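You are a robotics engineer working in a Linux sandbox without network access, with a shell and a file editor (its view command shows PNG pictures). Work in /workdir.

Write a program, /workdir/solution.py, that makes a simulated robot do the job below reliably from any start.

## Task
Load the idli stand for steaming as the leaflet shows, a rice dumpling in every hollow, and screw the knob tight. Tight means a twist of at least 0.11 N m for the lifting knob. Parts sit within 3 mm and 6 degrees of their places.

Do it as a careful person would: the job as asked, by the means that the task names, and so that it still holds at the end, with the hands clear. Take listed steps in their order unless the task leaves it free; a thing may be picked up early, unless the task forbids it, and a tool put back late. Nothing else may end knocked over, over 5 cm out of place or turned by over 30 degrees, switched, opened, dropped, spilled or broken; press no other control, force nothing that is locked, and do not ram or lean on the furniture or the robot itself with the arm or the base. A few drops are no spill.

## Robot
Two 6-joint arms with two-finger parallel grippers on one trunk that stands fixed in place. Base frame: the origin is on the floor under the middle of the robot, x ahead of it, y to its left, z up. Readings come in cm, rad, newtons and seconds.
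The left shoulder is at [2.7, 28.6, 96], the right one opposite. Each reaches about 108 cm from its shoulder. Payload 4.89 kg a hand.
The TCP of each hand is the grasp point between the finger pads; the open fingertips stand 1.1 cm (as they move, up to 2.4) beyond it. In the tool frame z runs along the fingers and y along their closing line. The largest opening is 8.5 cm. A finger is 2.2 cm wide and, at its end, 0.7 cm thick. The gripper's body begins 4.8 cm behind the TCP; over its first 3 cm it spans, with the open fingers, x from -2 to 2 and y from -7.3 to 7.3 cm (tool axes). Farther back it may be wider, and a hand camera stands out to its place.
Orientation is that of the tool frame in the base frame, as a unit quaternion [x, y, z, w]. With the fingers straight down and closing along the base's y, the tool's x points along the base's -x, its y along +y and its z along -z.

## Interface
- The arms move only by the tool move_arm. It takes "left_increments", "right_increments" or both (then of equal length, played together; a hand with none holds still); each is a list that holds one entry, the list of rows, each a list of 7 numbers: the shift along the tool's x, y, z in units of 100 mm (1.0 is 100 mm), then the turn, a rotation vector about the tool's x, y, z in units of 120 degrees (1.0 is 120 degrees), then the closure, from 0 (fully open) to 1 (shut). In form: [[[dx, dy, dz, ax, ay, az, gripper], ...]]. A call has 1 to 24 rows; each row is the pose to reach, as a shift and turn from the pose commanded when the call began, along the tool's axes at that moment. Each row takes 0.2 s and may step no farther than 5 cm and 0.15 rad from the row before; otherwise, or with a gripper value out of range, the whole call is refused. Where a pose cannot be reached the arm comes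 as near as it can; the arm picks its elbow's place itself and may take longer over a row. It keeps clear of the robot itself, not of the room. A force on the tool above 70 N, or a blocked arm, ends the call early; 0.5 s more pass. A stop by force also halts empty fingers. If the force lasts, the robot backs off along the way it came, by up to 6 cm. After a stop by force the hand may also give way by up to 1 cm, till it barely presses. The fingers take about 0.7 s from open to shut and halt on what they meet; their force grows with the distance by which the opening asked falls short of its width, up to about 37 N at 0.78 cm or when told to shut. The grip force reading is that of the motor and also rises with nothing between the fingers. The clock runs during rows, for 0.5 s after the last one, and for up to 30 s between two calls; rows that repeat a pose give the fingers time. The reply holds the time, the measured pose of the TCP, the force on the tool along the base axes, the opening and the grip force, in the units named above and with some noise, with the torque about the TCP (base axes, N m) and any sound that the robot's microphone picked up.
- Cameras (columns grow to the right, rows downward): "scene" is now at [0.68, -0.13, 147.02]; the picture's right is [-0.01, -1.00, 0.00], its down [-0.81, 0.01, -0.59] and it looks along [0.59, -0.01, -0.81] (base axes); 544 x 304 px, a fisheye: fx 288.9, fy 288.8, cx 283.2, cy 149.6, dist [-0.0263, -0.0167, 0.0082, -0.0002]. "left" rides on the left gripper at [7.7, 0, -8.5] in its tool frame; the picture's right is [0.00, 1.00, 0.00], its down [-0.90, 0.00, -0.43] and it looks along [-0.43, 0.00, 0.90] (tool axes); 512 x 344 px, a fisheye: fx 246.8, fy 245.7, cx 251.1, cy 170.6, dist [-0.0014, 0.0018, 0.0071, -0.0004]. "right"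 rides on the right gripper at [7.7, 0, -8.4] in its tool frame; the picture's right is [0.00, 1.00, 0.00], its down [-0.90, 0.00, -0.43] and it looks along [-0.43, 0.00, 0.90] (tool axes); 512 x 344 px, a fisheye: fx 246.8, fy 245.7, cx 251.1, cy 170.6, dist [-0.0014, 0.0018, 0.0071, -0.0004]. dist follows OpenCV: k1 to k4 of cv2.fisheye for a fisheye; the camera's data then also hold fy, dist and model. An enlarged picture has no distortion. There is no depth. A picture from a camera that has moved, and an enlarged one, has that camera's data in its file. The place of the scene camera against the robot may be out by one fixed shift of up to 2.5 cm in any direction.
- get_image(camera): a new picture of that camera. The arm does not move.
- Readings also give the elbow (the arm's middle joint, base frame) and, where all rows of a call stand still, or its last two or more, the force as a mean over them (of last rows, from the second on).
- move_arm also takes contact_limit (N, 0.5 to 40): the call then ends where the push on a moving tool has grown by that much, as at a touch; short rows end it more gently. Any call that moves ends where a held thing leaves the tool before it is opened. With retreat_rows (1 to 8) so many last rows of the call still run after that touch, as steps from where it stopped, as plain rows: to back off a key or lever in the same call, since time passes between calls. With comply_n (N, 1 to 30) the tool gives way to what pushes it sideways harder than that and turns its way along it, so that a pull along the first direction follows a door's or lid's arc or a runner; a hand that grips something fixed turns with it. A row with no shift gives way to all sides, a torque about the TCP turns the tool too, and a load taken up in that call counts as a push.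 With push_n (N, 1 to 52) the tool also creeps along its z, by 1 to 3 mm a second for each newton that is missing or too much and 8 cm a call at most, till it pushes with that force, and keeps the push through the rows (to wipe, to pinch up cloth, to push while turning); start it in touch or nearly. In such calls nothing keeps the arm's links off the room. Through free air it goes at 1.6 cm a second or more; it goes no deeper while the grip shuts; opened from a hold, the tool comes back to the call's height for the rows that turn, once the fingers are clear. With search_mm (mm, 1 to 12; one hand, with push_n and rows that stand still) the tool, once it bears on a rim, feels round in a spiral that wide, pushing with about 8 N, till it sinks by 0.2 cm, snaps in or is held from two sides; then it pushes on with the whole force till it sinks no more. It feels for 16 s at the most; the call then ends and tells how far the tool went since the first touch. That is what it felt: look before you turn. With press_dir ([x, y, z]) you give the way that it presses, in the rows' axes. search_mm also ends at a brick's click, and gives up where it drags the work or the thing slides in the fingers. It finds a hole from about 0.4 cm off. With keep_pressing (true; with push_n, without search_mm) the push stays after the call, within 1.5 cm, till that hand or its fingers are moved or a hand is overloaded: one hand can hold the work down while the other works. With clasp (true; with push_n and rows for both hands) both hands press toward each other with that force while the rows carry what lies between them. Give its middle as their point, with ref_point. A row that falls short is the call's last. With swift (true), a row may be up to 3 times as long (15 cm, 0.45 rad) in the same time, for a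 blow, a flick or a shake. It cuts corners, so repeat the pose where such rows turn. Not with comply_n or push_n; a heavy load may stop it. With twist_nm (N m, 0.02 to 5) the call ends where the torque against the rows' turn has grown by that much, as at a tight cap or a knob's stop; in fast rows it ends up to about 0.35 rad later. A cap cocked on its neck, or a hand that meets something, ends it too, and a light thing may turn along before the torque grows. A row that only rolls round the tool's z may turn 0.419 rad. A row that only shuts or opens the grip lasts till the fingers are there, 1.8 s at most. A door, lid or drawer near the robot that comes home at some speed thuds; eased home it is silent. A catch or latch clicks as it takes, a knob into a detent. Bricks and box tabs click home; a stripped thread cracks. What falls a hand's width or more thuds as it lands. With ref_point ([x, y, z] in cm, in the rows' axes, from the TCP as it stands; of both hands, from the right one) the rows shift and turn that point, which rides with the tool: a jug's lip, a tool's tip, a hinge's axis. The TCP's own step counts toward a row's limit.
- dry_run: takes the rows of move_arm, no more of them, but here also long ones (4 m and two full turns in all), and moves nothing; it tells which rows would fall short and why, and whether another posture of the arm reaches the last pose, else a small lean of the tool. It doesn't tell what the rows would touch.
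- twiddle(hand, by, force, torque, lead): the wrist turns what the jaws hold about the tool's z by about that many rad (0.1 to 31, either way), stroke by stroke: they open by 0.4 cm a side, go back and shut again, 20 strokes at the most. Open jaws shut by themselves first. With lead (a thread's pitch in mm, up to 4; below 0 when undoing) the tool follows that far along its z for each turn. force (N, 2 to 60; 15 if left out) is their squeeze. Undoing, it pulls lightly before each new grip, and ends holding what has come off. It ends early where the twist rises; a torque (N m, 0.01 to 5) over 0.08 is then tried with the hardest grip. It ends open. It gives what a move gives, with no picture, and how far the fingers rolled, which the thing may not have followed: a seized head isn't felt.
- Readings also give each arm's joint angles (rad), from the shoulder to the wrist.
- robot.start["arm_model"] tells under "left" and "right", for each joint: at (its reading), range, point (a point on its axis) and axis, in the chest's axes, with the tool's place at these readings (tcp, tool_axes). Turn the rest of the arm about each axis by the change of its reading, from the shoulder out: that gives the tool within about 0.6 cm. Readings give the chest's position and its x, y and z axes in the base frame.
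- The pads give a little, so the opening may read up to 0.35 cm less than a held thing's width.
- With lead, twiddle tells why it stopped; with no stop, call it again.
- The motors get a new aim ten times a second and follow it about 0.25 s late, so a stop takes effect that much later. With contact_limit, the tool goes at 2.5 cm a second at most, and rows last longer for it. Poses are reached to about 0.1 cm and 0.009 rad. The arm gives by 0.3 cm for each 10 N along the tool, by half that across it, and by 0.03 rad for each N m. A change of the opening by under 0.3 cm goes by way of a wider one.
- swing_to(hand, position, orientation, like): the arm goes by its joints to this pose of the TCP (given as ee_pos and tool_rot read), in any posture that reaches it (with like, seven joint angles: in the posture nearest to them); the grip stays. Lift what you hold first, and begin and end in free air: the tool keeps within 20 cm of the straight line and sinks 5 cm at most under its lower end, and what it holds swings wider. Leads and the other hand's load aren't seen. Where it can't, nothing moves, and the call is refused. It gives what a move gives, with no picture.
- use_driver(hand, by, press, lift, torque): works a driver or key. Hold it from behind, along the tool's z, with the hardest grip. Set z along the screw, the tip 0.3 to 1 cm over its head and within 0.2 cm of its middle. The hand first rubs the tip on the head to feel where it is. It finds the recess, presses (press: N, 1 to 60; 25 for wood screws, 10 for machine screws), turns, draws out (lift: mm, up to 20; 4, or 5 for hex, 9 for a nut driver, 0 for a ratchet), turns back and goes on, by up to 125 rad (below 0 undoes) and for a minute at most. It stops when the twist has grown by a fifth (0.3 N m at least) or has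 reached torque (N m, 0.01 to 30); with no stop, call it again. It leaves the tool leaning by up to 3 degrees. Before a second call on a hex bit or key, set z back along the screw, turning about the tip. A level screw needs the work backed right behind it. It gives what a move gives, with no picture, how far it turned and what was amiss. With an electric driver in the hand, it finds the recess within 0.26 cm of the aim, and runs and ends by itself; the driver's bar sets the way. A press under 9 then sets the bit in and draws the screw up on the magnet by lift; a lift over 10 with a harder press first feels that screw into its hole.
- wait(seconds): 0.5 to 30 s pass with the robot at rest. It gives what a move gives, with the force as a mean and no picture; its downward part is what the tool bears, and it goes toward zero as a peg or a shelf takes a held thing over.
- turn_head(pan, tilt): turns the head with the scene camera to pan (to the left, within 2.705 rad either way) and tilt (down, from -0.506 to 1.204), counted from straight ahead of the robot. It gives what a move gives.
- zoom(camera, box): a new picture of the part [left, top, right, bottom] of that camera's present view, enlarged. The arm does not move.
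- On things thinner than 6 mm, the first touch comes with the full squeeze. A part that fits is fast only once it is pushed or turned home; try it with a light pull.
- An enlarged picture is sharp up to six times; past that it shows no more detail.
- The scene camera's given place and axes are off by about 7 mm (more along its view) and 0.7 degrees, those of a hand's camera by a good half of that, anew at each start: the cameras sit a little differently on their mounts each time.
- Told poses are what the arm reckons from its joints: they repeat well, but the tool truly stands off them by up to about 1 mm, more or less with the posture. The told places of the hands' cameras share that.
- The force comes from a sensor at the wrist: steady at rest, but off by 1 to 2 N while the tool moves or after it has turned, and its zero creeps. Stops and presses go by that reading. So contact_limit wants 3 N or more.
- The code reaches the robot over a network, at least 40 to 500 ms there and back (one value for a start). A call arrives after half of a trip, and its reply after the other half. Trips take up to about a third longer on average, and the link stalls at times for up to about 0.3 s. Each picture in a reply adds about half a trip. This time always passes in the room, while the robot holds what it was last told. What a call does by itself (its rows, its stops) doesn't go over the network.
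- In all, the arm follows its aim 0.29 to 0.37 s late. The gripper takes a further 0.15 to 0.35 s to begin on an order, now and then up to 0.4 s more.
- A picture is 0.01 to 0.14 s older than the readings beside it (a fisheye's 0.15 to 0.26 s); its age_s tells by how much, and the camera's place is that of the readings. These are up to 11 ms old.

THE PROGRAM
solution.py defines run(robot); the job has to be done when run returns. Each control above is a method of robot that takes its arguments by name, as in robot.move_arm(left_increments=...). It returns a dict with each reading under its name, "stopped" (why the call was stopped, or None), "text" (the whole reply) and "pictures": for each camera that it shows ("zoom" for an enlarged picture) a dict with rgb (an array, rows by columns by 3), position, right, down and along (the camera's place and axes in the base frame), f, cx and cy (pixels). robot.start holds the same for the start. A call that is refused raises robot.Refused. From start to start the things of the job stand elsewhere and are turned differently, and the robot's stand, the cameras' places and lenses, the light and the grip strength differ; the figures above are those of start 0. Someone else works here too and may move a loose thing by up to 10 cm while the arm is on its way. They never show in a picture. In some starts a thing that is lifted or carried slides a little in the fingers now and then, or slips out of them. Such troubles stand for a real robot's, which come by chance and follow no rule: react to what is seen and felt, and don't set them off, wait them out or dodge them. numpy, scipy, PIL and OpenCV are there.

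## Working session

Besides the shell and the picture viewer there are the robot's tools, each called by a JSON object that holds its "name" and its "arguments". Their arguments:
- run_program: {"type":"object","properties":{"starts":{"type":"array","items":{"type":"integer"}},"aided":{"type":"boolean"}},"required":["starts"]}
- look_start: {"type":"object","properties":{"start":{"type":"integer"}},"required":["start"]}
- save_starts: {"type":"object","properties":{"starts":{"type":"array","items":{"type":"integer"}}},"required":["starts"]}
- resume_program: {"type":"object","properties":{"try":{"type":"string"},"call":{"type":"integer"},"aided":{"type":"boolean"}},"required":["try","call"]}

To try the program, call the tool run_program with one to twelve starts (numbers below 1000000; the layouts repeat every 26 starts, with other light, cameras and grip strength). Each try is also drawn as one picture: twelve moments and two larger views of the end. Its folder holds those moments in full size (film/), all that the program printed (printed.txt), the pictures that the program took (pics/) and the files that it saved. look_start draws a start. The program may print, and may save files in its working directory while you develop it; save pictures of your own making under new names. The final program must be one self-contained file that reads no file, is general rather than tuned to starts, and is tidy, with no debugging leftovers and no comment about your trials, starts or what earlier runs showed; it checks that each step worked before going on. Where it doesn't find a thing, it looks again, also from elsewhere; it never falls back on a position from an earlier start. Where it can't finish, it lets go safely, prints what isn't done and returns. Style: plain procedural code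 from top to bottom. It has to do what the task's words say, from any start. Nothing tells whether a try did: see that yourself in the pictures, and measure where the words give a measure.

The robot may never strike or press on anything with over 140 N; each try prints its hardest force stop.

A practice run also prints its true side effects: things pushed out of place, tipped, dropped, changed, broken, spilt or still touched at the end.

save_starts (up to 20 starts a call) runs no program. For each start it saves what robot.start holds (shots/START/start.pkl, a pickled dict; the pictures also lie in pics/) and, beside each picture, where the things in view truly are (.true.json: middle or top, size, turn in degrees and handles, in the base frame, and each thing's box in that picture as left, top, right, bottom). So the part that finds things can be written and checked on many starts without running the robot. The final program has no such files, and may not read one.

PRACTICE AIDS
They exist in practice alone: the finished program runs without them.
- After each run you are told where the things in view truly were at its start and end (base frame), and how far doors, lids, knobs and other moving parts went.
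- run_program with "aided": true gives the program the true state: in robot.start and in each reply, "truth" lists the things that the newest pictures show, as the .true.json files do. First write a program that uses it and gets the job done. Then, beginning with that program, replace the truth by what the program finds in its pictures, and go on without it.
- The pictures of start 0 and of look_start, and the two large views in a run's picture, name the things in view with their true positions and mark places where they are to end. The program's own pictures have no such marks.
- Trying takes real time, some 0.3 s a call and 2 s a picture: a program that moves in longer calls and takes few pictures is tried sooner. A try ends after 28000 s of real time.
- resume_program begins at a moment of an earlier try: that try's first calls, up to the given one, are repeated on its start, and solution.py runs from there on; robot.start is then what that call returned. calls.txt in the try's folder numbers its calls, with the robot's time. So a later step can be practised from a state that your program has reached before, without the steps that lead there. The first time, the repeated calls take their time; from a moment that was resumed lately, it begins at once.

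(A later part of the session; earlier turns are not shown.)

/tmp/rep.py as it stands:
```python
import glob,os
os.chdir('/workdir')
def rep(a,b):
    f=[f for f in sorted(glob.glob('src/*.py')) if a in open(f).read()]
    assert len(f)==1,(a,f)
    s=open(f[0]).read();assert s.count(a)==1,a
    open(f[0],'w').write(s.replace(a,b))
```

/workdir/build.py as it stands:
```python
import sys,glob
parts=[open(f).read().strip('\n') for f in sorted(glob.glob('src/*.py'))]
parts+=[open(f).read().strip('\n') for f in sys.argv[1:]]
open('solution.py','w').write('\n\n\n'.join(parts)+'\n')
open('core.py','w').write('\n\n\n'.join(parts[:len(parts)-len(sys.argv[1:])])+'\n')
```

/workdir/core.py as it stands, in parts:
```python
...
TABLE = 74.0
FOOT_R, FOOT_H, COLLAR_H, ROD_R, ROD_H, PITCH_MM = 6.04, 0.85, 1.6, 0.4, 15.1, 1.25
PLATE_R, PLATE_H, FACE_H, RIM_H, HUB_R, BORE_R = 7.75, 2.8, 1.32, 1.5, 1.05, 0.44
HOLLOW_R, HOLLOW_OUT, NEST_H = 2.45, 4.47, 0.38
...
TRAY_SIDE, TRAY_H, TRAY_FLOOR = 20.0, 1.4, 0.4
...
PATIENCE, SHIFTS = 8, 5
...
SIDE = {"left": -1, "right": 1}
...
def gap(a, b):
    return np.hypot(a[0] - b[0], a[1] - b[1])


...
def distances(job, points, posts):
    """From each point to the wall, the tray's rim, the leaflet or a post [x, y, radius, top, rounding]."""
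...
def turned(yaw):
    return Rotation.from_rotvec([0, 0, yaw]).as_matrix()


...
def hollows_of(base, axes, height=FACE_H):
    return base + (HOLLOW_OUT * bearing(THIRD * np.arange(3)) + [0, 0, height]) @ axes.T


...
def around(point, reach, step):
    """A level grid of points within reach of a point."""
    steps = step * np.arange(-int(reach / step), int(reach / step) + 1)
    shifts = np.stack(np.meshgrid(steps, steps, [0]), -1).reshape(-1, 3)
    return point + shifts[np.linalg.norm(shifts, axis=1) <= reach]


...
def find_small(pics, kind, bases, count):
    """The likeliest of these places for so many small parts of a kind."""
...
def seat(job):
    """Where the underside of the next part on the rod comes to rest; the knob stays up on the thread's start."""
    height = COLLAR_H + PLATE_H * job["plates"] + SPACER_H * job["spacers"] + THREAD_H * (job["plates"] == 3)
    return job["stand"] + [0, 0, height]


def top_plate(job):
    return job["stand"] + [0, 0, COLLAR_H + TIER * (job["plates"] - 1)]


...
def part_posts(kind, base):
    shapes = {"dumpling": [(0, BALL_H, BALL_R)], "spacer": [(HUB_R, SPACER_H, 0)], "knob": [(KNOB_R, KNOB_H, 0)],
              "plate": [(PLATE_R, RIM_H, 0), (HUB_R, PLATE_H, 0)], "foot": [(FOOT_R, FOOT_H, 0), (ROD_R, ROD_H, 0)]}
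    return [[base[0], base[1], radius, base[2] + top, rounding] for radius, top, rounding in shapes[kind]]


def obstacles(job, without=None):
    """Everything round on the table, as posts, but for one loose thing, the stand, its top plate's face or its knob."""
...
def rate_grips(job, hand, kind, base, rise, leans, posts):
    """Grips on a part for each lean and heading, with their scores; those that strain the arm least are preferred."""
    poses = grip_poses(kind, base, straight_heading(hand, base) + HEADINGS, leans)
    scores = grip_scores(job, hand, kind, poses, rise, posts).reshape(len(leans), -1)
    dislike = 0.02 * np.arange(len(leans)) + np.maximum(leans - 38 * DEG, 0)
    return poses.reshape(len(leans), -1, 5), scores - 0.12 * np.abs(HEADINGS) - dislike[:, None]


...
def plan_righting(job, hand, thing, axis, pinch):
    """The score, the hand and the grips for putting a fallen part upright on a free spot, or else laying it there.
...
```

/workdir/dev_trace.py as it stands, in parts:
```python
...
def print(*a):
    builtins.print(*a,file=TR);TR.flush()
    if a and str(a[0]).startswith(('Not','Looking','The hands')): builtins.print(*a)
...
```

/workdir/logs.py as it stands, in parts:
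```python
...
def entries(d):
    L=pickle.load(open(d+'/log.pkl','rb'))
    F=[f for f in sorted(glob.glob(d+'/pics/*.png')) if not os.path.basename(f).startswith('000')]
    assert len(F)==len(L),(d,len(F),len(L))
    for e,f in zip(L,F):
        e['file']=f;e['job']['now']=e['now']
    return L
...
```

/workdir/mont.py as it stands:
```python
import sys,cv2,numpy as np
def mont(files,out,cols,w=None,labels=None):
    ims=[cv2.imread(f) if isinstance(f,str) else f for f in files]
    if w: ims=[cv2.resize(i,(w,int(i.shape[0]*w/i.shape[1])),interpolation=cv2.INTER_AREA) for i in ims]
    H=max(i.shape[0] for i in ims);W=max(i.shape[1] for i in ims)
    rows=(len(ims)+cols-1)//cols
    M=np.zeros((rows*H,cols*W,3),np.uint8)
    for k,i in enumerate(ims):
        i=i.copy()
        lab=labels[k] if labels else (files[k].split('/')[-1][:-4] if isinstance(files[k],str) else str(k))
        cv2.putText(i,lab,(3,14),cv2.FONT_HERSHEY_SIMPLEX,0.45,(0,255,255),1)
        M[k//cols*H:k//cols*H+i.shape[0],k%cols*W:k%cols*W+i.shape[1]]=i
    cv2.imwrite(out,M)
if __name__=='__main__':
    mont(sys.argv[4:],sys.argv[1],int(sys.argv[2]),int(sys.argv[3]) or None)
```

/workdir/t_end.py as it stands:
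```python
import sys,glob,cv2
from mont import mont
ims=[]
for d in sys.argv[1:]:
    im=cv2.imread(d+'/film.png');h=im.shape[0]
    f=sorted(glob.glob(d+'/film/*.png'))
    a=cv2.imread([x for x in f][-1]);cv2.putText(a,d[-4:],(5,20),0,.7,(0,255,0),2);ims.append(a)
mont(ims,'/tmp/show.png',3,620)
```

View /tmp/show.png

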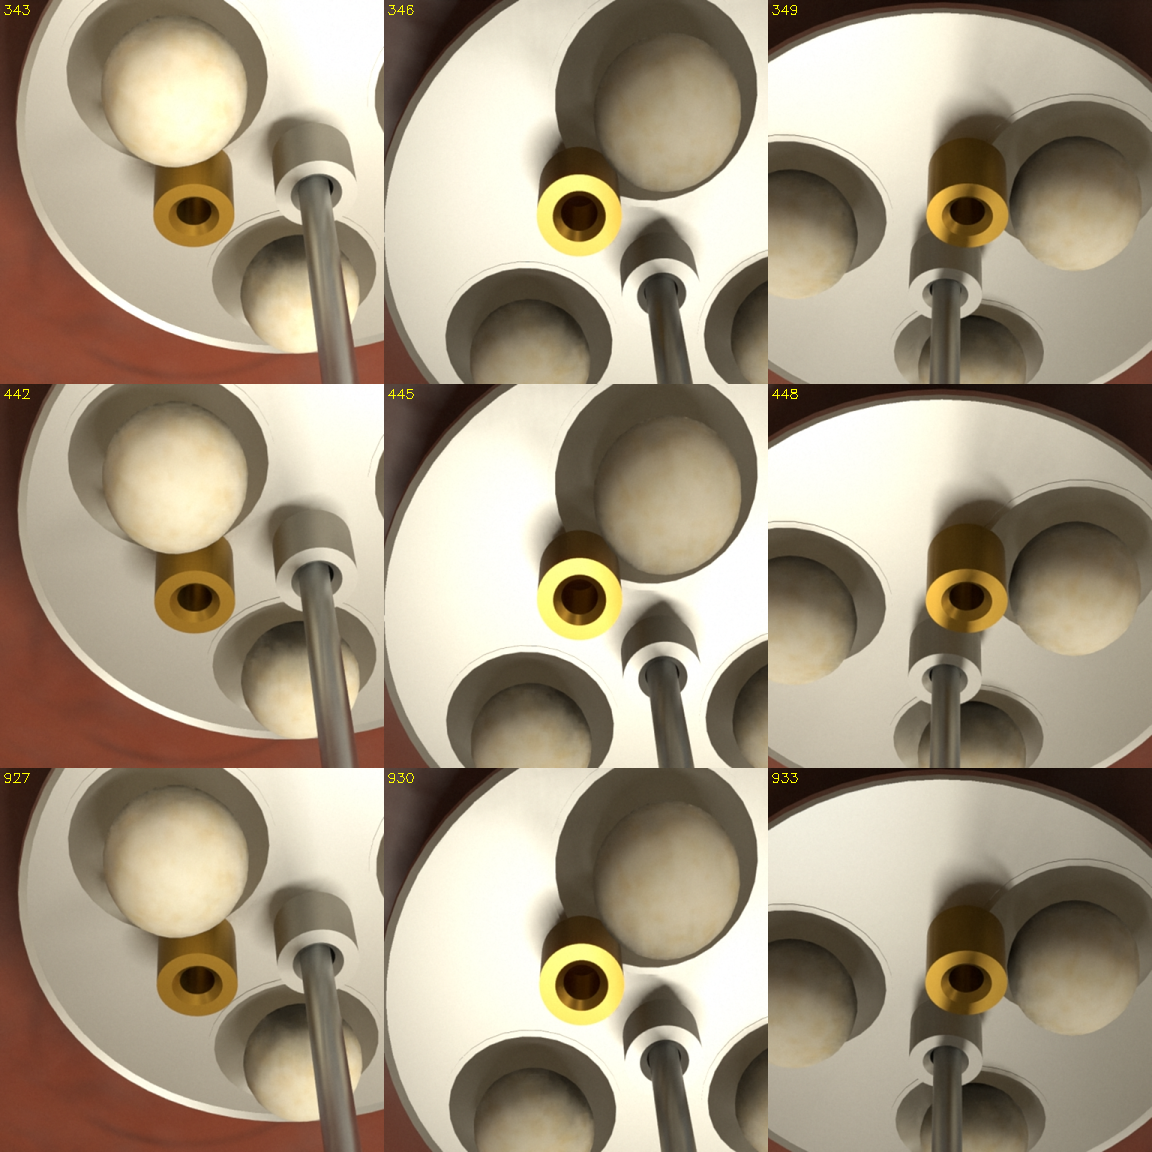

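```bash
cd /workdir && cat > /tmp/e5.py <<'EOF'
import sys;sys.path.insert(0,'/tmp')
from rep import rep
rep('''        posts += part_posts("plate", top_plate(job) - [0, 0, 1.2 * (without == "face")])[:1]
''','''        plate = top_plate(job)
        posts += part_posts("plate", plate - [0, 0, 1.2])[:1] if without == "face" else part_posts("plate", plate)
''')
rep('''        for nest in hollows_of(top_plate(job), turned(job["yaw"]), NEST_H)[sorted(job["filled"])]:
''','''        for nest in hollows_of(plate, turned(job["yaw"]), NEST_H)[sorted(job["filled"])]:
''')
rep('''def make_room(job, thing):''','''def on_table(thing):
    """Whether a small part rests on the table or the tray, and not on the stand."""
    return thing["base"][2] < TABLE + TRAY_H


def make_room(job, thing):''')
rep('''> 0 and thing["base"][2] < TABLE + 1 and job["shifts"] < SHIFTS''','''> 0 and on_table(thing) and job["shifts"] < SHIFTS''')
rep('''axis[2] > 0.9 and thing["base"][2] < TABLE + 1:''','''axis[2] > 0.9 and on_table(thing):''')
rep('''    ring = around(job["stand"], PLATE_R + 3, 0.25)
    ring = ring[(gap(ring.T, job["stand"]) > FOOT_R + 0.5) & (distances(job, ring, obstacles(job, "stand")) > 1)]
    places += [base for pic in pics for base in find_small([pic], kind, ring, kind == "spacer")][:1]
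    for base in places + [job["stand"] + [PLATE_R, 0, 0]] * (job["shifts"] < 2):
''','''    if kind == "spacer":
        ring = around(job["stand"], PLATE_R + 3, 0.25)
        ring = ring[(gap(ring.T, job["stand"]) > FOOT_R + 0.5) & (distances(job, ring, obstacles(job, "stand")) > 1)]
        places += [base for pic in pics for base in find_small([pic], kind, ring, 1)][:1]
    if job["shifts"] < 2:
        places.append(job["stand"] + [PLATE_R, 0, 0])
    for base in places:
''')
rep('''CLOSE_VIEWS = [(-55, 25, 38, 20), (0, 15, 22, 22), (55, 25, 38, 20)]
LOW_VIEWS =''','''CLOSE_VIEWS = [(-55, 25, 38, 20), (0, 15, 22, 22), (55, 25, 38, 20)]

# Views all round the near side of the stand: the hand and its heading.
LOW_VIEWS =''')
EOF
python3 /tmp/e5.py; python3 build.py; python3 lint.py | tail -1; diff <(cat /tmp/src_v28/*.py) <(cat src/*.py)
cat > /tmp/f.py <<'EOF'
import sys;sys.path.insert(0,'/workdir')
from logs import *
# the added hub must not spoil the knob's grips; and see what it does to the wedged spacer's plan
for d in ('044_start3001','044_start3005','045_start85'):
    e=[e for e in entries('runs/'+d) if e['tag']=='screw_knob'][0];j=e['job']
    print(d,[rate_grips(j,h,'knob',seat(j)+[0,0,s],4.5,np.zeros(1),obstacles(j,'knob'))[1].max().round(2) for h in SIDE for s in(.1,-.6)])
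e=[e for e in entries('runs/046_start88') if e['n']==349][0];j=e['job'];t=j['things'][-1];t['base']=np.array([81.75,-5.02,77.1])
for h in SIDE: print(h,[np.round(x,2) for x in plan_righting(j,h,t,np.array([0,0,1.]),False) if not isinstance(x,str)])
EOF
python3 /tmp/f.py
```

```text
unused set() long [] lines 1543
19c19
< PLATE_R, PLATE_H, FACE_H, HUB_R, BORE_R = 7.75, 2.8, 1.32, 1.05, 0.44
---
> PLATE_R, PLATE_H, FACE_H, RIM_H, HUB_R, BORE_R = 7.75, 2.8, 1.32, 1.5, 1.05, 0.44
30c30
<            "plate": [(0, 0, PLATE_R, 1.2, 1.5, 48), (0, 0, BORE_R, PLATE_H, 2.55, 12)]
---
>            "plate": [(0, 0, PLATE_R, 1.2, RIM_H, 48), (0, 0, BORE_R, PLATE_H, 2.55, 12)]
49a50,52
> # Views all round the near side of the stand: the hand and its heading.
> LOW_VIEWS = [("left", -70), ("left", -15), ("right", -15), ("right", 35), ("right", 85)]
> 
57c60
< FILLED = 1.03
---
> FILLED = 0.92
391c394,395
<     return mount, base, (agree * (weights > 0.25)).reshape(len(pics), -1).mean(1).min()
---
>     agree, seen = agree.reshape(len(pics), -1), weights.reshape(len(pics), -1) > 0.25
>     return mount, base, np.min(np.mean(agree * seen, 1) / np.maximum(seen.mean(1), 0.6))
537c541,544
<     """For each hollow of a plate, how much it shows a cream ball lit from above; nan where it is hidden."""
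---
>     """For each hollow of a plate, how much it shows a cream ball lit from above; nan where it is hidden.
> 
>     The colour is read from the ball's lower half, as glare may bleach its top.
>     """
541,543c548,550
<         rings = centre + BALL_R * np.multiply.outer([0.4, 0.6, 0.8, 1.0], round_ways(pic, centre, 24))
<         cream, light = np.percentile(sample(pic, "yellow", rings[:3]), 80), sample(pic, "colour", rings)[..., 2]
<         shading = np.median(light[:2, 2:11]) - np.median(light[2:, 16:21])
---
>         rings = centre + BALL_R * np.multiply.outer(np.linspace(0.4, 1, 7), round_ways(pic, centre, 24))
>         cream, light = np.median(sample(pic, "yellow", rings[:, 13:]), 1).max(), sample(pic, "colour", rings)[..., 2]
>         shading = np.median(light[:3, 2:11]) - np.median(light[4:, 16:21])
547c554
<         scores.append(np.nan if hidden else 10 * cream + roundness + shading / 4)
---
>         scores.append(np.nan if hidden else 10 * cream + roundness / 2 + shading / 4)
595,600c602,606
<     """The points set down on the table, or on the tray's floor where they are over it."""
<     points = points.copy()
<     points[..., 2] = TABLE
<     if job["tray"] is not None:
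<         points[..., 2] += TRAY_FLOOR * (outside_box(points[..., 0], points[..., 1], job["tray"]) < -0.5)
<     return points
---
>     """The points set down on what is under them: the table, the tray's floor or the stand's top plate."""
>     x, y, z = np.moveaxis(points, -1, 0)
>     floor = TABLE if job["tray"] is None else TABLE + TRAY_FLOOR * (outside_box(x, y, job["tray"]) < -0.5)
>     over_plate = (z > TABLE + PLATE_H) & (gap((x, y), job["stand"]) < PLATE_R)
>     return np.stack([x, y, np.where(over_plate, top_plate(job)[2] + RIM_H, floor)], -1)
663c669
<               "plate": [(PLATE_R, 1.5, 0), (HUB_R, PLATE_H, 0)], "foot": [(FOOT_R, FOOT_H, 0), (ROD_R, ROD_H, 0)]}
---
>               "plate": [(PLATE_R, RIM_H, 0), (HUB_R, PLATE_H, 0)], "foot": [(FOOT_R, FOOT_H, 0), (ROD_R, ROD_H, 0)]}
676,677c682,684
<         posts += part_posts("plate", top_plate(job) - [0, 0, 1.2 * (without == "face")])[:1]
<         for nest in hollows_of(top_plate(job), turned(job["yaw"]), NEST_H)[sorted(job["filled"])]:
---
>         plate = top_plate(job)
>         posts += part_posts("plate", plate - [0, 0, 1.2])[:1] if without == "face" else part_posts("plate", plate)
>         for nest in hollows_of(plate, turned(job["yaw"]), NEST_H)[sorted(job["filled"])]:
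1019c1026
<         if quality > 0.46:
---
>         if quality > 0.46 and (job["leaflet"] is None or outside_box(*base[:2], job["leaflet"]) > 0):
1116a1124,1128
> def on_table(thing):
>     """Whether a small part rests on the table or the tray, and not on the stand."""
>     return thing["base"][2] < TABLE + TRAY_H
> 
> 
1119c1131
<     needed = crowding(job["stand"], thing["base"]) > 0 and job["shifts"] < SHIFTS
---
>     needed = crowding(job["stand"], thing["base"]) > 0 and on_table(thing) and job["shifts"] < SHIFTS
1203c1215
<     """If a spacer or the knob has fallen over, put it upright on a free spot. Tells whether it was there at all."""
---
>     """If a spacer or the knob has fallen over or on a plate, put it upright on a free spot. Tells if it was there."""
1206c1218
<         if axis is not None and axis[2] > 0.9:
---
>         if axis is not None and axis[2] > 0.9 and on_table(thing):
1227a1240,1259
> def search_stand(job, kind):
>     """Seek a lost spacer or knob on the stand's top plate, under the plates' rims and lastly behind the stand."""
>     pics = []
>     for hand, aside in LOW_VIEWS:
>         take_over(job, hand)
>         pics.append(view(job, hand, job["stand"], aside, 32, 45, 26))
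>     places = find_small(pics, kind, on_support(job, around(seat(job), PLATE_R - 0.5, 0.25)), 1)
>     if kind == "spacer":
>         ring = around(job["stand"], PLATE_R + 3, 0.25)
>         ring = ring[(gap(ring.T, job["stand"]) > FOOT_R + 0.5) & (distances(job, ring, obstacles(job, "stand")) > 1)]
>         places += [base for pic in pics for base in find_small([pic], kind, ring, 1)][:1]
>     if job["shifts"] < 2:
>         places.append(job["stand"] + [PLATE_R, 0, 0])
>     for base in places:
>         note(job, kind, base, np.eye(3))
>         if stand_up(job, job["things"][-1]):
>             return
>         job["things"].pop()
> 
> 
1430a1463,1464
>         if loose:
>             search_stand(job, kind)
044_start3001 [np.float64(-9.0), np.float64(-9.0), np.float64(1.69), np.float64(1.69)]
044_start3005 [np.float64(1.67), np.float64(1.68), np.float64(1.69), np.float64(1.69)]
045_start85 [np.float64(-9.0), np.float64(-9.0), np.float64(1.64), np.float64(1.65)]
left [np.float64(-1.12), array([80.2 , -4.52, 79.7 , -0.31,  0.79]), array([70.43, 11.42, 76.6 , -0.26,  0.79])]
right [np.float64(2.24), array([82.49, -6.3 , 79.77,  2.09,  0.7 ]), array([ 77.52, -19.  ,  76.67,   0.  ,   0.7 ])]
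```

```bash
cd /workdir && rm -rf /tmp/src_v29 && cp -r src /tmp/src_v29 && python3 build.py && cmp solution.py core.py && grep -c -E "truth|pickle|open\(" solution.py
```

```text
0
```

{"name": "run_program", "arguments": {"starts": [4000,4001,4002,4003,4004,4005,4006,4007,4008,4009]}}

```text
start 4000: the program ran to its end; ended at 853 s after 334 calls; force stops 0; side effects: none; picture: runs/047_start4000/film.png
truly, at the start (base frame, cm): stand foot middle [87.8, 6.0, 81.5], turned 178.0 degrees; idli plate middle [69.9, 7.4, 75.4], turned -90.0 degrees; rice dumpling middle [75.4, -54.7, 75.7], turned -12.0 degrees; rice dumpling middle [78.1, -15.0, 75.7], turned -129.0 degrees; rice dumpling middle [68.6, -51.9, 75.7], turned 166.0 degrees; brass spacer middle [99.2, -51.3, 74.9], turned 24.0 degrees; idli plate middle [71.8, 33.9, 75.4], turned -99.0 degrees; rice dumpling middle [93.8, -26.9, 75.7], turned 50.0 degrees; rice dumpling middle [86.7, -18.4, 75.7], turned 3.0 degrees; rice dumpling middle [94.3, -20.4, 75.7], turned -46.0 degrees; brass spacer middle [78.4, -23.0, 74.9], turned 120.0 degrees; idli plate middle [94.3, 31.9, 75.4], turned -166.0 degrees; rice dumpling middle [95.3, -43.8, 75.7], turned -81.0 degrees; rice dumpling middle [93.6, -51.9, 75.7], turned -40.0 degrees; rice dumpling middle [95.3, -35.0, 75.7], turned 31.0 degrees; lifting knob middle [104.5, -43.8, 75.7], turned -56.0 degrees
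truly, at the end (base frame, cm): stand foot middle [84.1, 2.5, 81.5], turned 179.0 degrees; idli plate middle [84.1, 2.5, 77.0], turned -63.0 degrees; rice dumpling middle [80.1, 0.6, 87.0], turned 27.0 degrees; rice dumpling middle [84.2, 7.1, 77.6], turned -169.0 degrees; rice dumpling middle [87.8, 0.2, 87.0], turned -162.0 degrees; idli plate middle [84.1, 2.5, 86.4], turned -63.0 degrees; rice dumpling middle [80.1, 0.5, 77.6], turned -31.0 degrees; idli plate middle [84.1, 2.5, 81.7], turned 177.0 degrees; rice dumpling middle [80.2, 0.5, 82.3], turned -52.0 degrees; rice dumpling middle [84.2, 7.0, 87.0], turned 16.0 degrees; rice dumpling middle [87.9, 0.0, 82.3], turned 14.0 degrees; lifting knob middle [84.1, 2.5, 89.5], turned -66.0 degrees
Looking again, as the plate slipped out of the fingers.
The stand is loaded, and the knob took a twist of 0.17 N m.

start 4001: the program ran to its end; ended at 876 s after 354 calls; force stops 0; side effects: none; picture: runs/047_start4001/film.png
truly, at the start (base frame, cm): stand foot middle [89.9, -14.0, 81.5], turned 136.0 degrees; idli plate middle [68.1, -2.7, 75.4], turned -67.0 degrees; rice dumpling middle [65.5, -17.6, 75.7], turned 135.0 degrees; rice dumpling middle [95.2, -40.8, 75.7], turned -118.0 degrees; rice dumpling middle [79.6, -58.4, 75.7], turned -120.0 degrees; brass spacer middle [93.9, -35.6, 74.9], turned 77.0 degrees; idli plate middle [73.4, 22.0, 75.4], turned -100.0 degrees; rice dumpling middle [77.4, -20.7, 75.7], turned 97.0 degrees; rice dumpling middle [70.7, -26.7, 75.7], turned 46.0 degrees; rice dumpling middle [94.3, -55.3, 75.7], turned 175.0 degrees; brass spacer middle [103.0, -46.5, 74.9], turned 45.0 degrees; idli plate middle [100.7, 20.6, 75.4], turned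 -3.0 degrees; rice dumpling middle [92.9, -30.8, 75.7], turned 179.0 degrees; rice dumpling middle [66.9, -36.4, 76.1], turned -28.0 degrees; rice dumpling middle [87.7, -37.7, 75.7], turned -63.0 degrees; lifting knob middle [73.5, -62.0, 75.7], turned -109.0 degrees
truly, at the end (base frame, cm): stand foot middle [88.4, -14.5, 81.5], turned 136.0 degrees; idli plate middle [88.4, -14.5, 77.0], turned -72.0 degrees; rice dumpling middle [89.5, -10.1, 82.3], turned 90.0 degrees; rice dumpling middle [84.2, -15.7, 82.3], turned -100.0 degrees; rice dumpling middle [84.0, -15.7, 87.0], turned -90.0 degrees; idli plate middle [88.3, -14.5, 86.4], turned -74.0 degrees; rice dumpling middle [89.3, -10.0, 77.6], turned 56.0 degrees; rice dumpling middle [84.0, -15.8, 77.6], turned 52.0 degrees; rice dumpling middle [91.6, -17.8, 87.0], turned -167.0 degrees; idli plate middle [88.4, -14.5, 81.7], turned -73.0 degrees; rice dumpling middle [89.3, -10.2, 87.0], turned -15.0 degrees; lifting knob middle [88.4, -14.5, 89.5], turned -93.0 degrees
Looking again, as the fingers did not get hold of the knob.
The stand is loaded, and the knob took a twist of 0.17 N m.

start 4002: the program ran to its end; ended at 889 s after 348 calls; force stops 0; side effects: none; picture: runs/047_start4002/film.png
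truly, at the start (base frame, cm): stand foot middle [80.8, -7.4, 81.5], turned -86.0 degrees; idli plate middle [70.2, 10.1, 75.4], turned -97.0 degrees; rice dumpling middle [95.8, -10.9, 75.7], turned 176.0 degrees; rice dumpling middle [74.7, -19.6, 75.7], turned -72.0 degrees; rice dumpling middle [96.6, -38.7, 75.7], turned -104.0 degrees; brass spacer middle [90.6, -38.0, 74.9], turned -98.0 degrees; idli plate middle [69.7, 33.9, 75.4], turned -1.0 degrees; rice dumpling middle [84.5, -43.3, 75.7], turned 149.0 degrees; rice dumpling middle [64.1, -16.0, 75.7], turned 123.0 degrees; rice dumpling middle [76.1, -33.4, 76.1], turned -90.0 degrees; brass spacer middle [85.0, -52.2, 74.9], turned 117.0 degrees; idli plate middle [90.7, 23.6, 75.4], turned -93.0 degrees; rice dumpling middle [65.9, -3.3, 75.7], turned -58.0 degrees; rice dumpling middle [86.7, -20.5, 75.7], turned -141.0 degrees; rice dumpling middle [99.9, -27.4, 75.7], turned -72.0 degrees; lifting knob middle [95.4, -4.5, 75.7], turned 141.0 degrees
truly, at the end (base frame, cm): stand foot middle [80.8, -7.4, 81.5], turned -87.0 degrees; idli plate middle [80.8, -7.4, 77.0], turned -71.0 degrees; rice dumpling middle [76.6, -8.7, 77.6], turned -180.0 degrees; rice dumpling middle [81.5, -2.9, 77.6], turned -110.0 degrees; rice dumpling middle [84.2, -10.2, 87.0], turned -95.0 degrees; idli plate middle [80.8, -7.4, 86.4], turned -71.0 degrees; rice dumpling middle [76.6, -8.8, 87.0], turned 160.0 degrees; rice dumpling middle [84.1, -10.2, 82.3], turned 75.0 degrees; rice dumpling middle [76.7, -8.6, 82.3], turned -71.0 degrees; idli plate middle [80.8, -7.4, 81.7], turned -71.0 degrees; rice dumpling middle [81.7, -2.9, 82.3], turned -112.0 degrees; rice dumpling middle [81.8, -3.1, 87.0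], turned -40.0 degrees; lifting knob middle [80.8, -7.4, 89.5], turned 146.0 degrees
Looking again, as the fingers did not get hold of the plate.
The stand is loaded, and the knob took a twist of 0.17 N m.

start 4003: the program ran to its end; ended at 771 s after 310 calls; force stops 0; side effects: none; picture: runs/047_start4003/film.png
truly, at the start (base frame, cm): stand foot middle [80.5, -7.2, 81.5], turned -88.0 degrees; idli plate middle [70.5, 11.2, 75.4], turned -84.0 degrees; rice dumpling middle [91.7, -10.3, 75.7], turned -78.0 degrees; rice dumpling middle [87.2, -25.9, 75.7], turned 5.0 degrees; rice dumpling middle [82.1, -39.1, 76.1], turned 81.0 degrees; brass spacer middle [107.5, -26.4, 74.9], turned -45.0 degrees; idli plate middle [70.4, 30.3, 75.4], turned -84.0 degrees; rice dumpling middle [75.3, -53.2, 75.7], turned -169.0 degrees; rice dumpling middle [67.3, -17.2, 75.7], turned 146.0 degrees; rice dumpling middle [90.8, -36.9, 75.7], turned 176.0 degrees; brass spacer middle [68.3, -53.0, 74.9], turned 21.0 degrees; idli plate middle [90.9, 16.0, 75.4], turned 84.0 degrees; rice dumpling middle [82.6, -51.9, 75.7], turned 172.0 degrees; rice dumpling middle [89.8, -19.8, 75.7], turned 60.0 degrees; rice dumpling middle [78.4, -19.7, 75.7], turned 179.0 degrees; lifting knob middle [101.4, -29.6, 75.7], turned -86.0 degrees
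truly, at the end (base frame, cm): stand foot middle [80.5, -7.2, 81.5], turned -86.0 degrees; idli plate middle [80.4, -7.2, 77.0], turned -62.0 degrees; rice dumpling middle [80.7, -2.8, 77.6], turned -103.0 degrees; rice dumpling middle [84.1, -10.0, 87.0], turned 81.0 degrees; idli plate middle [80.5, -7.2, 86.4], turned -65.0 degrees; rice dumpling middle [76.5, -9.3, 87.0], turned -131.0 degrees; rice dumpling middle [84.3, -9.6, 82.3], turned 114.0 degrees; rice dumpling middle [76.7, -9.3, 82.3], turned -163.0 degrees; idli plate middle [80.5, -7.2, 81.7], turned 57.0 degrees; rice dumpling middle [81.0, -2.9, 87.0], turned -133.0 degrees; rice dumpling middle [76.4, -9.5, 77.6], turned 70.0 degrees; rice dumpling middle [84.4, -9.7, 77.6], turned -108.0 degrees; lifting knob middle [80.5, -7.2, 89.5], turned -108.0 degrees
The stand is loaded, and the knob took a twist of 0.18 N m.

start 4004: the program ran to its end; ended at 723 s after 293 calls; force stops 0; side effects: none; picture: runs/047_start4004/film.png
truly, at the start (base frame, cm): stand foot middle [78.2, -12.8, 81.5], turned 0.0 degrees; idli plate middle [76.3, 6.4, 75.4], turned -96.0 degrees; rice dumpling middle [68.5, -7.2, 75.7], turned -178.0 degrees; rice dumpling middle [87.9, -57.2, 75.7], turned -89.0 degrees; rice dumpling middle [91.3, -43.6, 75.7], turned -179.0 degrees; idli plate middle [76.8, 31.4, 75.4], turned 23.0 degrees; rice dumpling middle [96.3, -23.0, 75.7], turned 149.0 degrees; rice dumpling middle [82.4, -46.0, 76.1], turned 20.0 degrees; rice dumpling middle [66.4, -49.2, 75.7], turned 100.0 degrees; brass spacer middle [82.8, -26.2, 74.9], turned 144.0 degrees; idli plate middle [95.5, 1.0, 75.4], turned -87.0 degrees; rice dumpling middle [71.6, -41.6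, 76.1], turned -178.0 degrees; rice dumpling middle [104.9, -47.5, 75.7], turned 132.0 degrees; rice dumpling middle [77.5, -57.3, 75.7], turned -102.0 degrees; lifting knob middle [101.5, -32.6, 75.7], turned -138.0 degrees
truly, at the end (base frame, cm): stand foot middle [78.1, -12.9, 81.5], turned -1.0 degrees; idli plate middle [78.1, -12.9, 77.0], turned -77.0 degrees; rice dumpling middle [79.3, -8.5, 77.6], turned 123.0 degrees; rice dumpling middle [73.8, -13.6, 87.0], turned -62.0 degrees; brass spacer middle [78.2, -12.9, 79.3], turned -57.0 degrees; idli plate middle [78.1, -13.0, 86.4], turned 41.0 degrees; rice dumpling middle [73.7, -13.9, 82.3], turned 129.0 degrees; idli plate middle [78.1, -12.9, 81.7], turned -78.0 degrees; rice dumpling middle [73.8, -14.0, 77.6], turned -168.0 degrees; rice dumpling middle [79.6, -8.8, 87.0], turned 173.0 degrees; rice dumpling middle [80.9, -16.3, 87.0], turned -79.0 degrees; lifting knob middle [78.1, -12.9, 89.5], turned -151.0 degrees
The stand is loaded, and the knob took a twist of 0.16 N m.

start 4005: the program ran to its end; ended at 847 s after 363 calls; force stops 0; side effects: none; picture: runs/047_start4005/film.png
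truly, at the start (base frame, cm): stand foot middle [90.1, -11.4, 81.5], turned -90.0 degrees; idli plate middle [70.1, -0.1, 75.4], turned -91.0 degrees; rice dumpling middle [63.4, -31.2, 75.7], turned 147.0 degrees; rice dumpling middle [95.8, -53.6, 75.7], turned 122.0 degrees; rice dumpling middle [73.2, -22.1, 75.7], turned 103.0 degrees; brass spacer middle [106.5, -47.0, 74.9], turned 129.0 degrees; idli plate middle [70.9, 18.3, 75.4], turned 88.0 degrees; rice dumpling middle [88.7, -44.7, 75.7], turned -94.0 degrees; rice dumpling middle [73.2, -29.4, 75.7], turned -102.0 degrees; rice dumpling middle [89.4, -30.0, 75.7], turned -151.0 degrees; brass spacer middle [61.5, -59.4, 74.9], turned 158.0 degrees; idli plate middle [88.8, 13.6, 75.4], turned -87.0 degrees; rice dumpling middle [82.4, -62.6, 75.7], turned 72.0 degrees; rice dumpling middle [86.6, -22.4, 75.7], turned 42.0 degrees; rice dumpling middle [94.3, -23.9, 75.7], turned -103.0 degrees; lifting knob middle [75.7, -63.2, 75.7], turned 41.0 degrees
truly, at the end (base frame, cm): stand foot middle [87.1, -10.1, 81.5], turned -93.0 degrees; idli plate middle [87.1, -10.2, 77.0], turned -70.0 degrees; rice dumpling middle [82.9, -11.7, 82.3], turned 156.0 degrees; rice dumpling middle [88.0, -5.9, 87.0], turned 177.0 degrees; rice dumpling middle [82.9, -11.9, 77.6], turned 109.0 degrees; idli plate middle [87.1, -10.2, 86.4], turned 49.0 degrees; rice dumpling middle [90.3, -13.1, 87.0], turned -93.0 degrees; brass spacer middle [87.0, -10.2, 84.0], turned -148.0 degrees; idli plate middle [87.1, -10.1, 81.7], turned -70.0 degrees; rice dumpling middle [82.9, -11.8, 87.0], turned 107.0 degrees; lifting knob middle [87.1, -10.1, 89.5], turned 53.0 degrees
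Looking again, as the spacer slipped out of the fingers.
The stand is loaded, and the knob took a twist of 0.17 N m.

start 4006: the program ran to its end; ended at 809 s after 295 calls; force stops 0; side effects: none; picture: runs/047_start4006/film.png
truly, at the start (base frame, cm): stand foot middle [77.1, -8.1, 81.5], turned -32.0 degrees; idli plate middle [70.1, 11.8, 75.4], turned -92.0 degrees; rice dumpling middle [86.3, 5.9, 75.7], turned 123.0 degrees; rice dumpling middle [88.6, -21.2, 75.7], turned 98.0 degrees; rice dumpling middle [61.9, -42.6, 75.7], turned 173.0 degrees; idli plate middle [69.8, 37.5, 75.4], turned 31.0 degrees; rice dumpling middle [74.2, -20.6, 75.7], turned -41.0 degrees; rice dumpling middle [81.5, -51.4, 75.7], turned -5.0 degrees; rice dumpling middle [65.3, -53.8, 75.7], turned -75.0 degrees; brass spacer middle [63.7, -8.8, 74.9], turned 88.0 degrees; idli plate middle [104.6, 23.1, 75.4], turned -145.0 degrees; rice dumpling middle [103.9, -39.6, 75.7], turned -119.0 degrees; rice dumpling middle [91.8, -52.0, 75.7], turned -40.0 degrees; rice dumpling middle [62.9, -26.0, 75.7], turned 125.0 degrees; lifting knob middle [93.2, -32.2, 75.7], turned -117.0 degrees; steel tray middle [74.5, -37.0, 74.7], turned -90.0 degrees
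truly, at the end (base frame, cm): stand foot middle [77.1, -8.1, 81.5], turned -33.0 degrees; idli plate middle [77.0, -8.0, 77.0], turned -74.0 degrees; rice dumpling middle [80.1, -11.0, 77.6], turned 172.0 degrees; rice dumpling middle [72.6, -9.3, 77.6], turned 109.0 degrees; brass spacer middle [77.0, -8.1, 84.0], turned -6.0 degrees; idli plate middle [77.1, -8.1, 86.4], turned 45.0 degrees; rice dumpling middle [77.9, -3.8, 77.6], turned -84.0 degrees; rice dumpling middle [78.3, -3.8, 87.0], turned 67.0 degrees; rice dumpling middle [72.7, -9.3, 87.0], turned -35.0 degrees; brass spacer middle [77.0, -8.1, 79.3], turned 84.0 degrees; idli plate middle [77.1, -8.1, 81.7], turned 165.0 degrees; rice dumpling middle [72.9, -9.2, 82.3], turned -119.0 degrees; rice dumpling middle [80.2, -11.2, 87.0], turned -27.0 degrees; rice dumpling middle [78.2, -4.0, 82.3], turned 88.0 degrees; lifting knob middle [77.1, -8.1, 89.5], turned -126.0 degrees
The stand is loaded, and the knob took a twist of 0.17 N m.

start 4007: the program ran to its end; ended at 711 s after 292 calls; force stops 0; side effects: none; picture: runs/047_start4007/film.png
truly, at the start (base frame, cm): stand foot middle [78.3, -16.4, 81.5], turned -88.0 degrees; idli plate middle [70.8, 1.6, 75.4], turned -86.0 degrees; rice dumpling middle [66.2, -21.3, 75.7], turned -92.0 degrees; rice dumpling middle [72.0, -62.2, 75.7], turned 75.0 degrees; rice dumpling middle [81.5, -43.5, 76.1], turned -103.0 degrees; brass spacer middle [78.3, -60.7, 74.9], turned 31.0 degrees; idli plate middle [79.6, 23.8, 75.4], turned 50.0 degrees; rice dumpling middle [96.5, -47.4, 75.7], turned 179.0 degrees; rice dumpling middle [64.8, -62.5, 75.7], turned -29.0 degrees; rice dumpling middle [99.8, -57.4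, 75.7], turned 27.0 degrees; brass spacer middle [87.9, -56.7, 74.9], turned 17.0 degrees; idli plate middle [89.3, 2.6, 75.4], turned -88.0 degrees; rice dumpling middle [75.9, -33.0, 75.7], turned -128.0 degrees; rice dumpling middle [64.4, -27.5, 75.7], turned 105.0 degrees; lifting knob middle [89.4, -29.2, 75.7], turned -135.0 degrees; steel tray middle [74.5, -47.0, 74.7], turned -90.0 degrees
truly, at the end (base frame, cm): stand foot middle [78.3, -16.4, 81.5], turned -88.0 degrees; idli plate middle [78.3, -16.4, 77.0], turned -71.0 degrees; rice dumpling middle [79.1, -12.0, 77.6], turned -136.0 degrees; rice dumpling middle [81.6, -19.5, 87.0], turned 109.0 degrees; idli plate middle [78.4, -16.4, 86.4], turned 48.0 degrees; rice dumpling middle [74.0, -17.7, 82.3], turned -162.0 degrees; rice dumpling middle [74.1, -17.6, 87.0], turned 7.0 degrees; rice dumpling middle [79.3, -12.1, 87.0], turned 74.0 degrees; idli plate middle [78.3, -16.4, 81.7], turned -72.0 degrees; rice dumpling middle [74.0, -17.7, 77.6], turned -172.0 degrees; lifting knob middle [78.3, -16.4, 89.5], turned -154.0 degrees
The stand is loaded, and the knob took a twist of 0.19 N m.

start 4008: the program ran to its end; ended at 877 s after 355 calls; force stops 0; side effects: none; picture: runs/047_start4008/film.png
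truly, at the start (base frame, cm): stand foot middle [80.9, -6.5, 81.5], turned -88.0 degrees; idli plate middle [71.8, 9.7, 75.4], turned -90.0 degrees; rice dumpling middle [69.8, -3.1, 75.7], turned 122.0 degrees; rice dumpling middle [69.9, -10.7, 75.7], turned 3.0 degrees; rice dumpling middle [69.0, -19.7, 75.7], turned -102.0 degrees; brass spacer middle [82.3, -16.5, 74.9], turned -77.0 degrees; idli plate middle [68.3, 33.6, 75.4], turned 123.0 degrees; rice dumpling middle [62.5, -9.8, 75.7], turned -67.0 degrees; rice dumpling middle [64.1, -34.9, 75.7], turned -67.0 degrees; rice dumpling middle [64.3, -50.3, 75.7], turned 81.0 degrees; brass spacer middle [97.0, -37.1, 74.9], turned -171.0 degrees; idli plate middle [89.6, 25.2, 75.4], turned 87.0 degrees; rice dumpling middle [95.9, 0.6, 75.7], turned 160.0 degrees; rice dumpling middle [77.6, -52.6, 75.7], turned -63.0 degrees; rice dumpling middle [91.9, -40.6, 75.7], turned 30.0 degrees; lifting knob middle [91.3, -14.4, 75.7], turned -104.0 degrees
truly, at the end (base frame, cm): stand foot middle [80.9, -6.4, 81.5], turned -86.0 degrees; idli plate middle [80.9, -6.4, 77.0], turned -61.0 degrees; rice dumpling middle [80.9, -1.9, 77.6], turned 79.0 degrees; rice dumpling middle [84.8, -8.5, 77.6], turned 76.0 degrees; rice dumpling middle [84.7, -8.6, 82.3], turned -127.0 degrees; brass spacer middle [80.9, -6.4, 79.3], turned -146.0 degrees; idli plate middle [80.9, -6.5, 86.4], turned 55.0 degrees; rice dumpling middle [81.0, -2.0, 82.3], turned -112.0 degrees; rice dumpling middle [77.1, -8.4, 82.3], turned -55.0 degrees; rice dumpling middle [76.9, -8.2, 87.0], turned 122.0 degrees; idli plate middle [81.0, -6.4, 81.7], turned 58.0 degrees; rice dumpling middle [77.1, -8.5, 77.6], turned 164.0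 degrees; rice dumpling middle [81.2, -1.8, 87.0], turned -3.0 degrees; rice dumpling middle [84.5, -8.9, 87.0], turned 43.0 degrees; lifting knob middle [80.9, -6.4, 89.5], turned 156.0 degrees
Looking again, as the fingers did not get hold of the plate.
The stand is loaded, and the knob took a twist of 0.16 N m.

start 4009: the program ran to its end; ended at 850 s after 327 calls; force stops 0; side effects: none; picture: runs/047_start4009/film.png
truly, at the start (base frame, cm): stand foot middle [86.1, -14.6, 81.5], turned -90.0 degrees; idli plate middle [77.0, 1.0, 75.4], turned -90.0 degrees; rice dumpling middle [69.7, -61.7, 75.7], turned -90.0 degrees; rice dumpling middle [79.4, -28.3, 75.7], turned -119.0 degrees; rice dumpling middle [102.2, -39.7, 75.7], turned 79.0 degrees; brass spacer middle [91.1, -25.6, 74.9], turned -33.0 degrees; idli plate middle [72.5, 24.7, 75.4], turned 120.0 degrees; rice dumpling middle [95.9, -32.6, 75.7], turned 48.0 degrees; rice dumpling middle [69.1, -17.6, 75.7], turned -116.0 degrees; rice dumpling middle [94.3, -47.3, 75.7], turned -112.0 degrees; brass spacer middle [95.2, -21.8, 74.9], turned -1.0 degrees; idli plate middle [98.8, 7.7, 75.4], turned -99.0 degrees; rice dumpling middle [73.0, -24.0, 75.7], turned 162.0 degrees; rice dumpling middle [76.0, -14.0, 75.7], turned 136.0 degrees; rice dumpling middle [87.4, -31.7, 75.7], turned 10.0 degrees; lifting knob middle [104.3, -51.8, 75.7], turned -125.0 degrees
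truly, at the end (base frame, cm): stand foot middle [85.5, -14.9, 81.5], turned -90.0 degrees; idli plate middle [85.6, -14.9, 77.0], turned -72.0 degrees; rice dumpling middle [81.3, -16.4, 87.0], turned -56.0 degrees; rice dumpling middle [88.8, -17.9, 87.0], turned 87.0 degrees; idli plate middle [85.6, -14.9, 86.4], turned 48.0 degrees; rice dumpling middle [81.3, -16.4, 82.3], turned 58.0 degrees; rice dumpling middle [88.9, -17.8, 82.3], turned -156.0 degrees; rice dumpling middle [86.5, -10.7, 87.0], turned -73.0 degrees; idli plate middle [85.5, -14.9, 81.7], turned -71.0 degrees; rice dumpling middle [81.2, -16.4, 77.6], turned 166.0 degrees; rice dumpling middle [86.5, -10.7, 77.6], turned 87.0 degrees; lifting knob middle [85.5, -14.9, 89.5], turned -130.0 degrees
The stand is loaded, and the knob took a twist of 0.16 N m.
```

```bash
cd /workdir && ls && python3 t_end.py runs/047_start* && ls -la /tmp/show.png && diff solution.py core.py && echo same
```

```text
build.py
core.py
dev.py
dev_collect.py
dev_drop.py
dev_first.py
dev_lean.py
dev_onplate.py
dev_onplate2.py
dev_place.py
dev_right.py
dev_search.py
dev_slip.py
dev_step.py
dev_tq.py
dev_trace.py
dig.py
ds.py
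lay.pkl
layouts.py
lib0.py
lint.py
logs.py
mont.py
mounts.pkl
mounts_f.pkl
pics
runs
shots
solution.py
src
start0
sub.py
t_bundle.py
t_cal.py
t_cal2.py
t_cal3.py
t_col.py
t_draw.py
t_end.py
t_find.py
t_first.py
t_first2.py
t_first3.py
t_first4.py
t_first5.py
t_fit.py
t_geo.py
t_knob.py
t_knob2.py
t_lay.py
t_lean.py
t_lean2.py
t_lie.py
t_lie2.py
t_lie3.py
t_meas.py
t_miss.py
t_occ.py
t_occ2.py
t_occ3.py
t_pics.py
t_plan.py
t_plan2.py
t_right.py
t_rightsim.py
t_rod.py
t_rodtip.py
t_show.py
t_slide.py
t_slips.py
t_truth.py
t_yaw.py
t_yawplan.py
trace.txt
-rw-r--r-- 1 agent agent 2413279 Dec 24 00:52 /tmp/show.png
same
```

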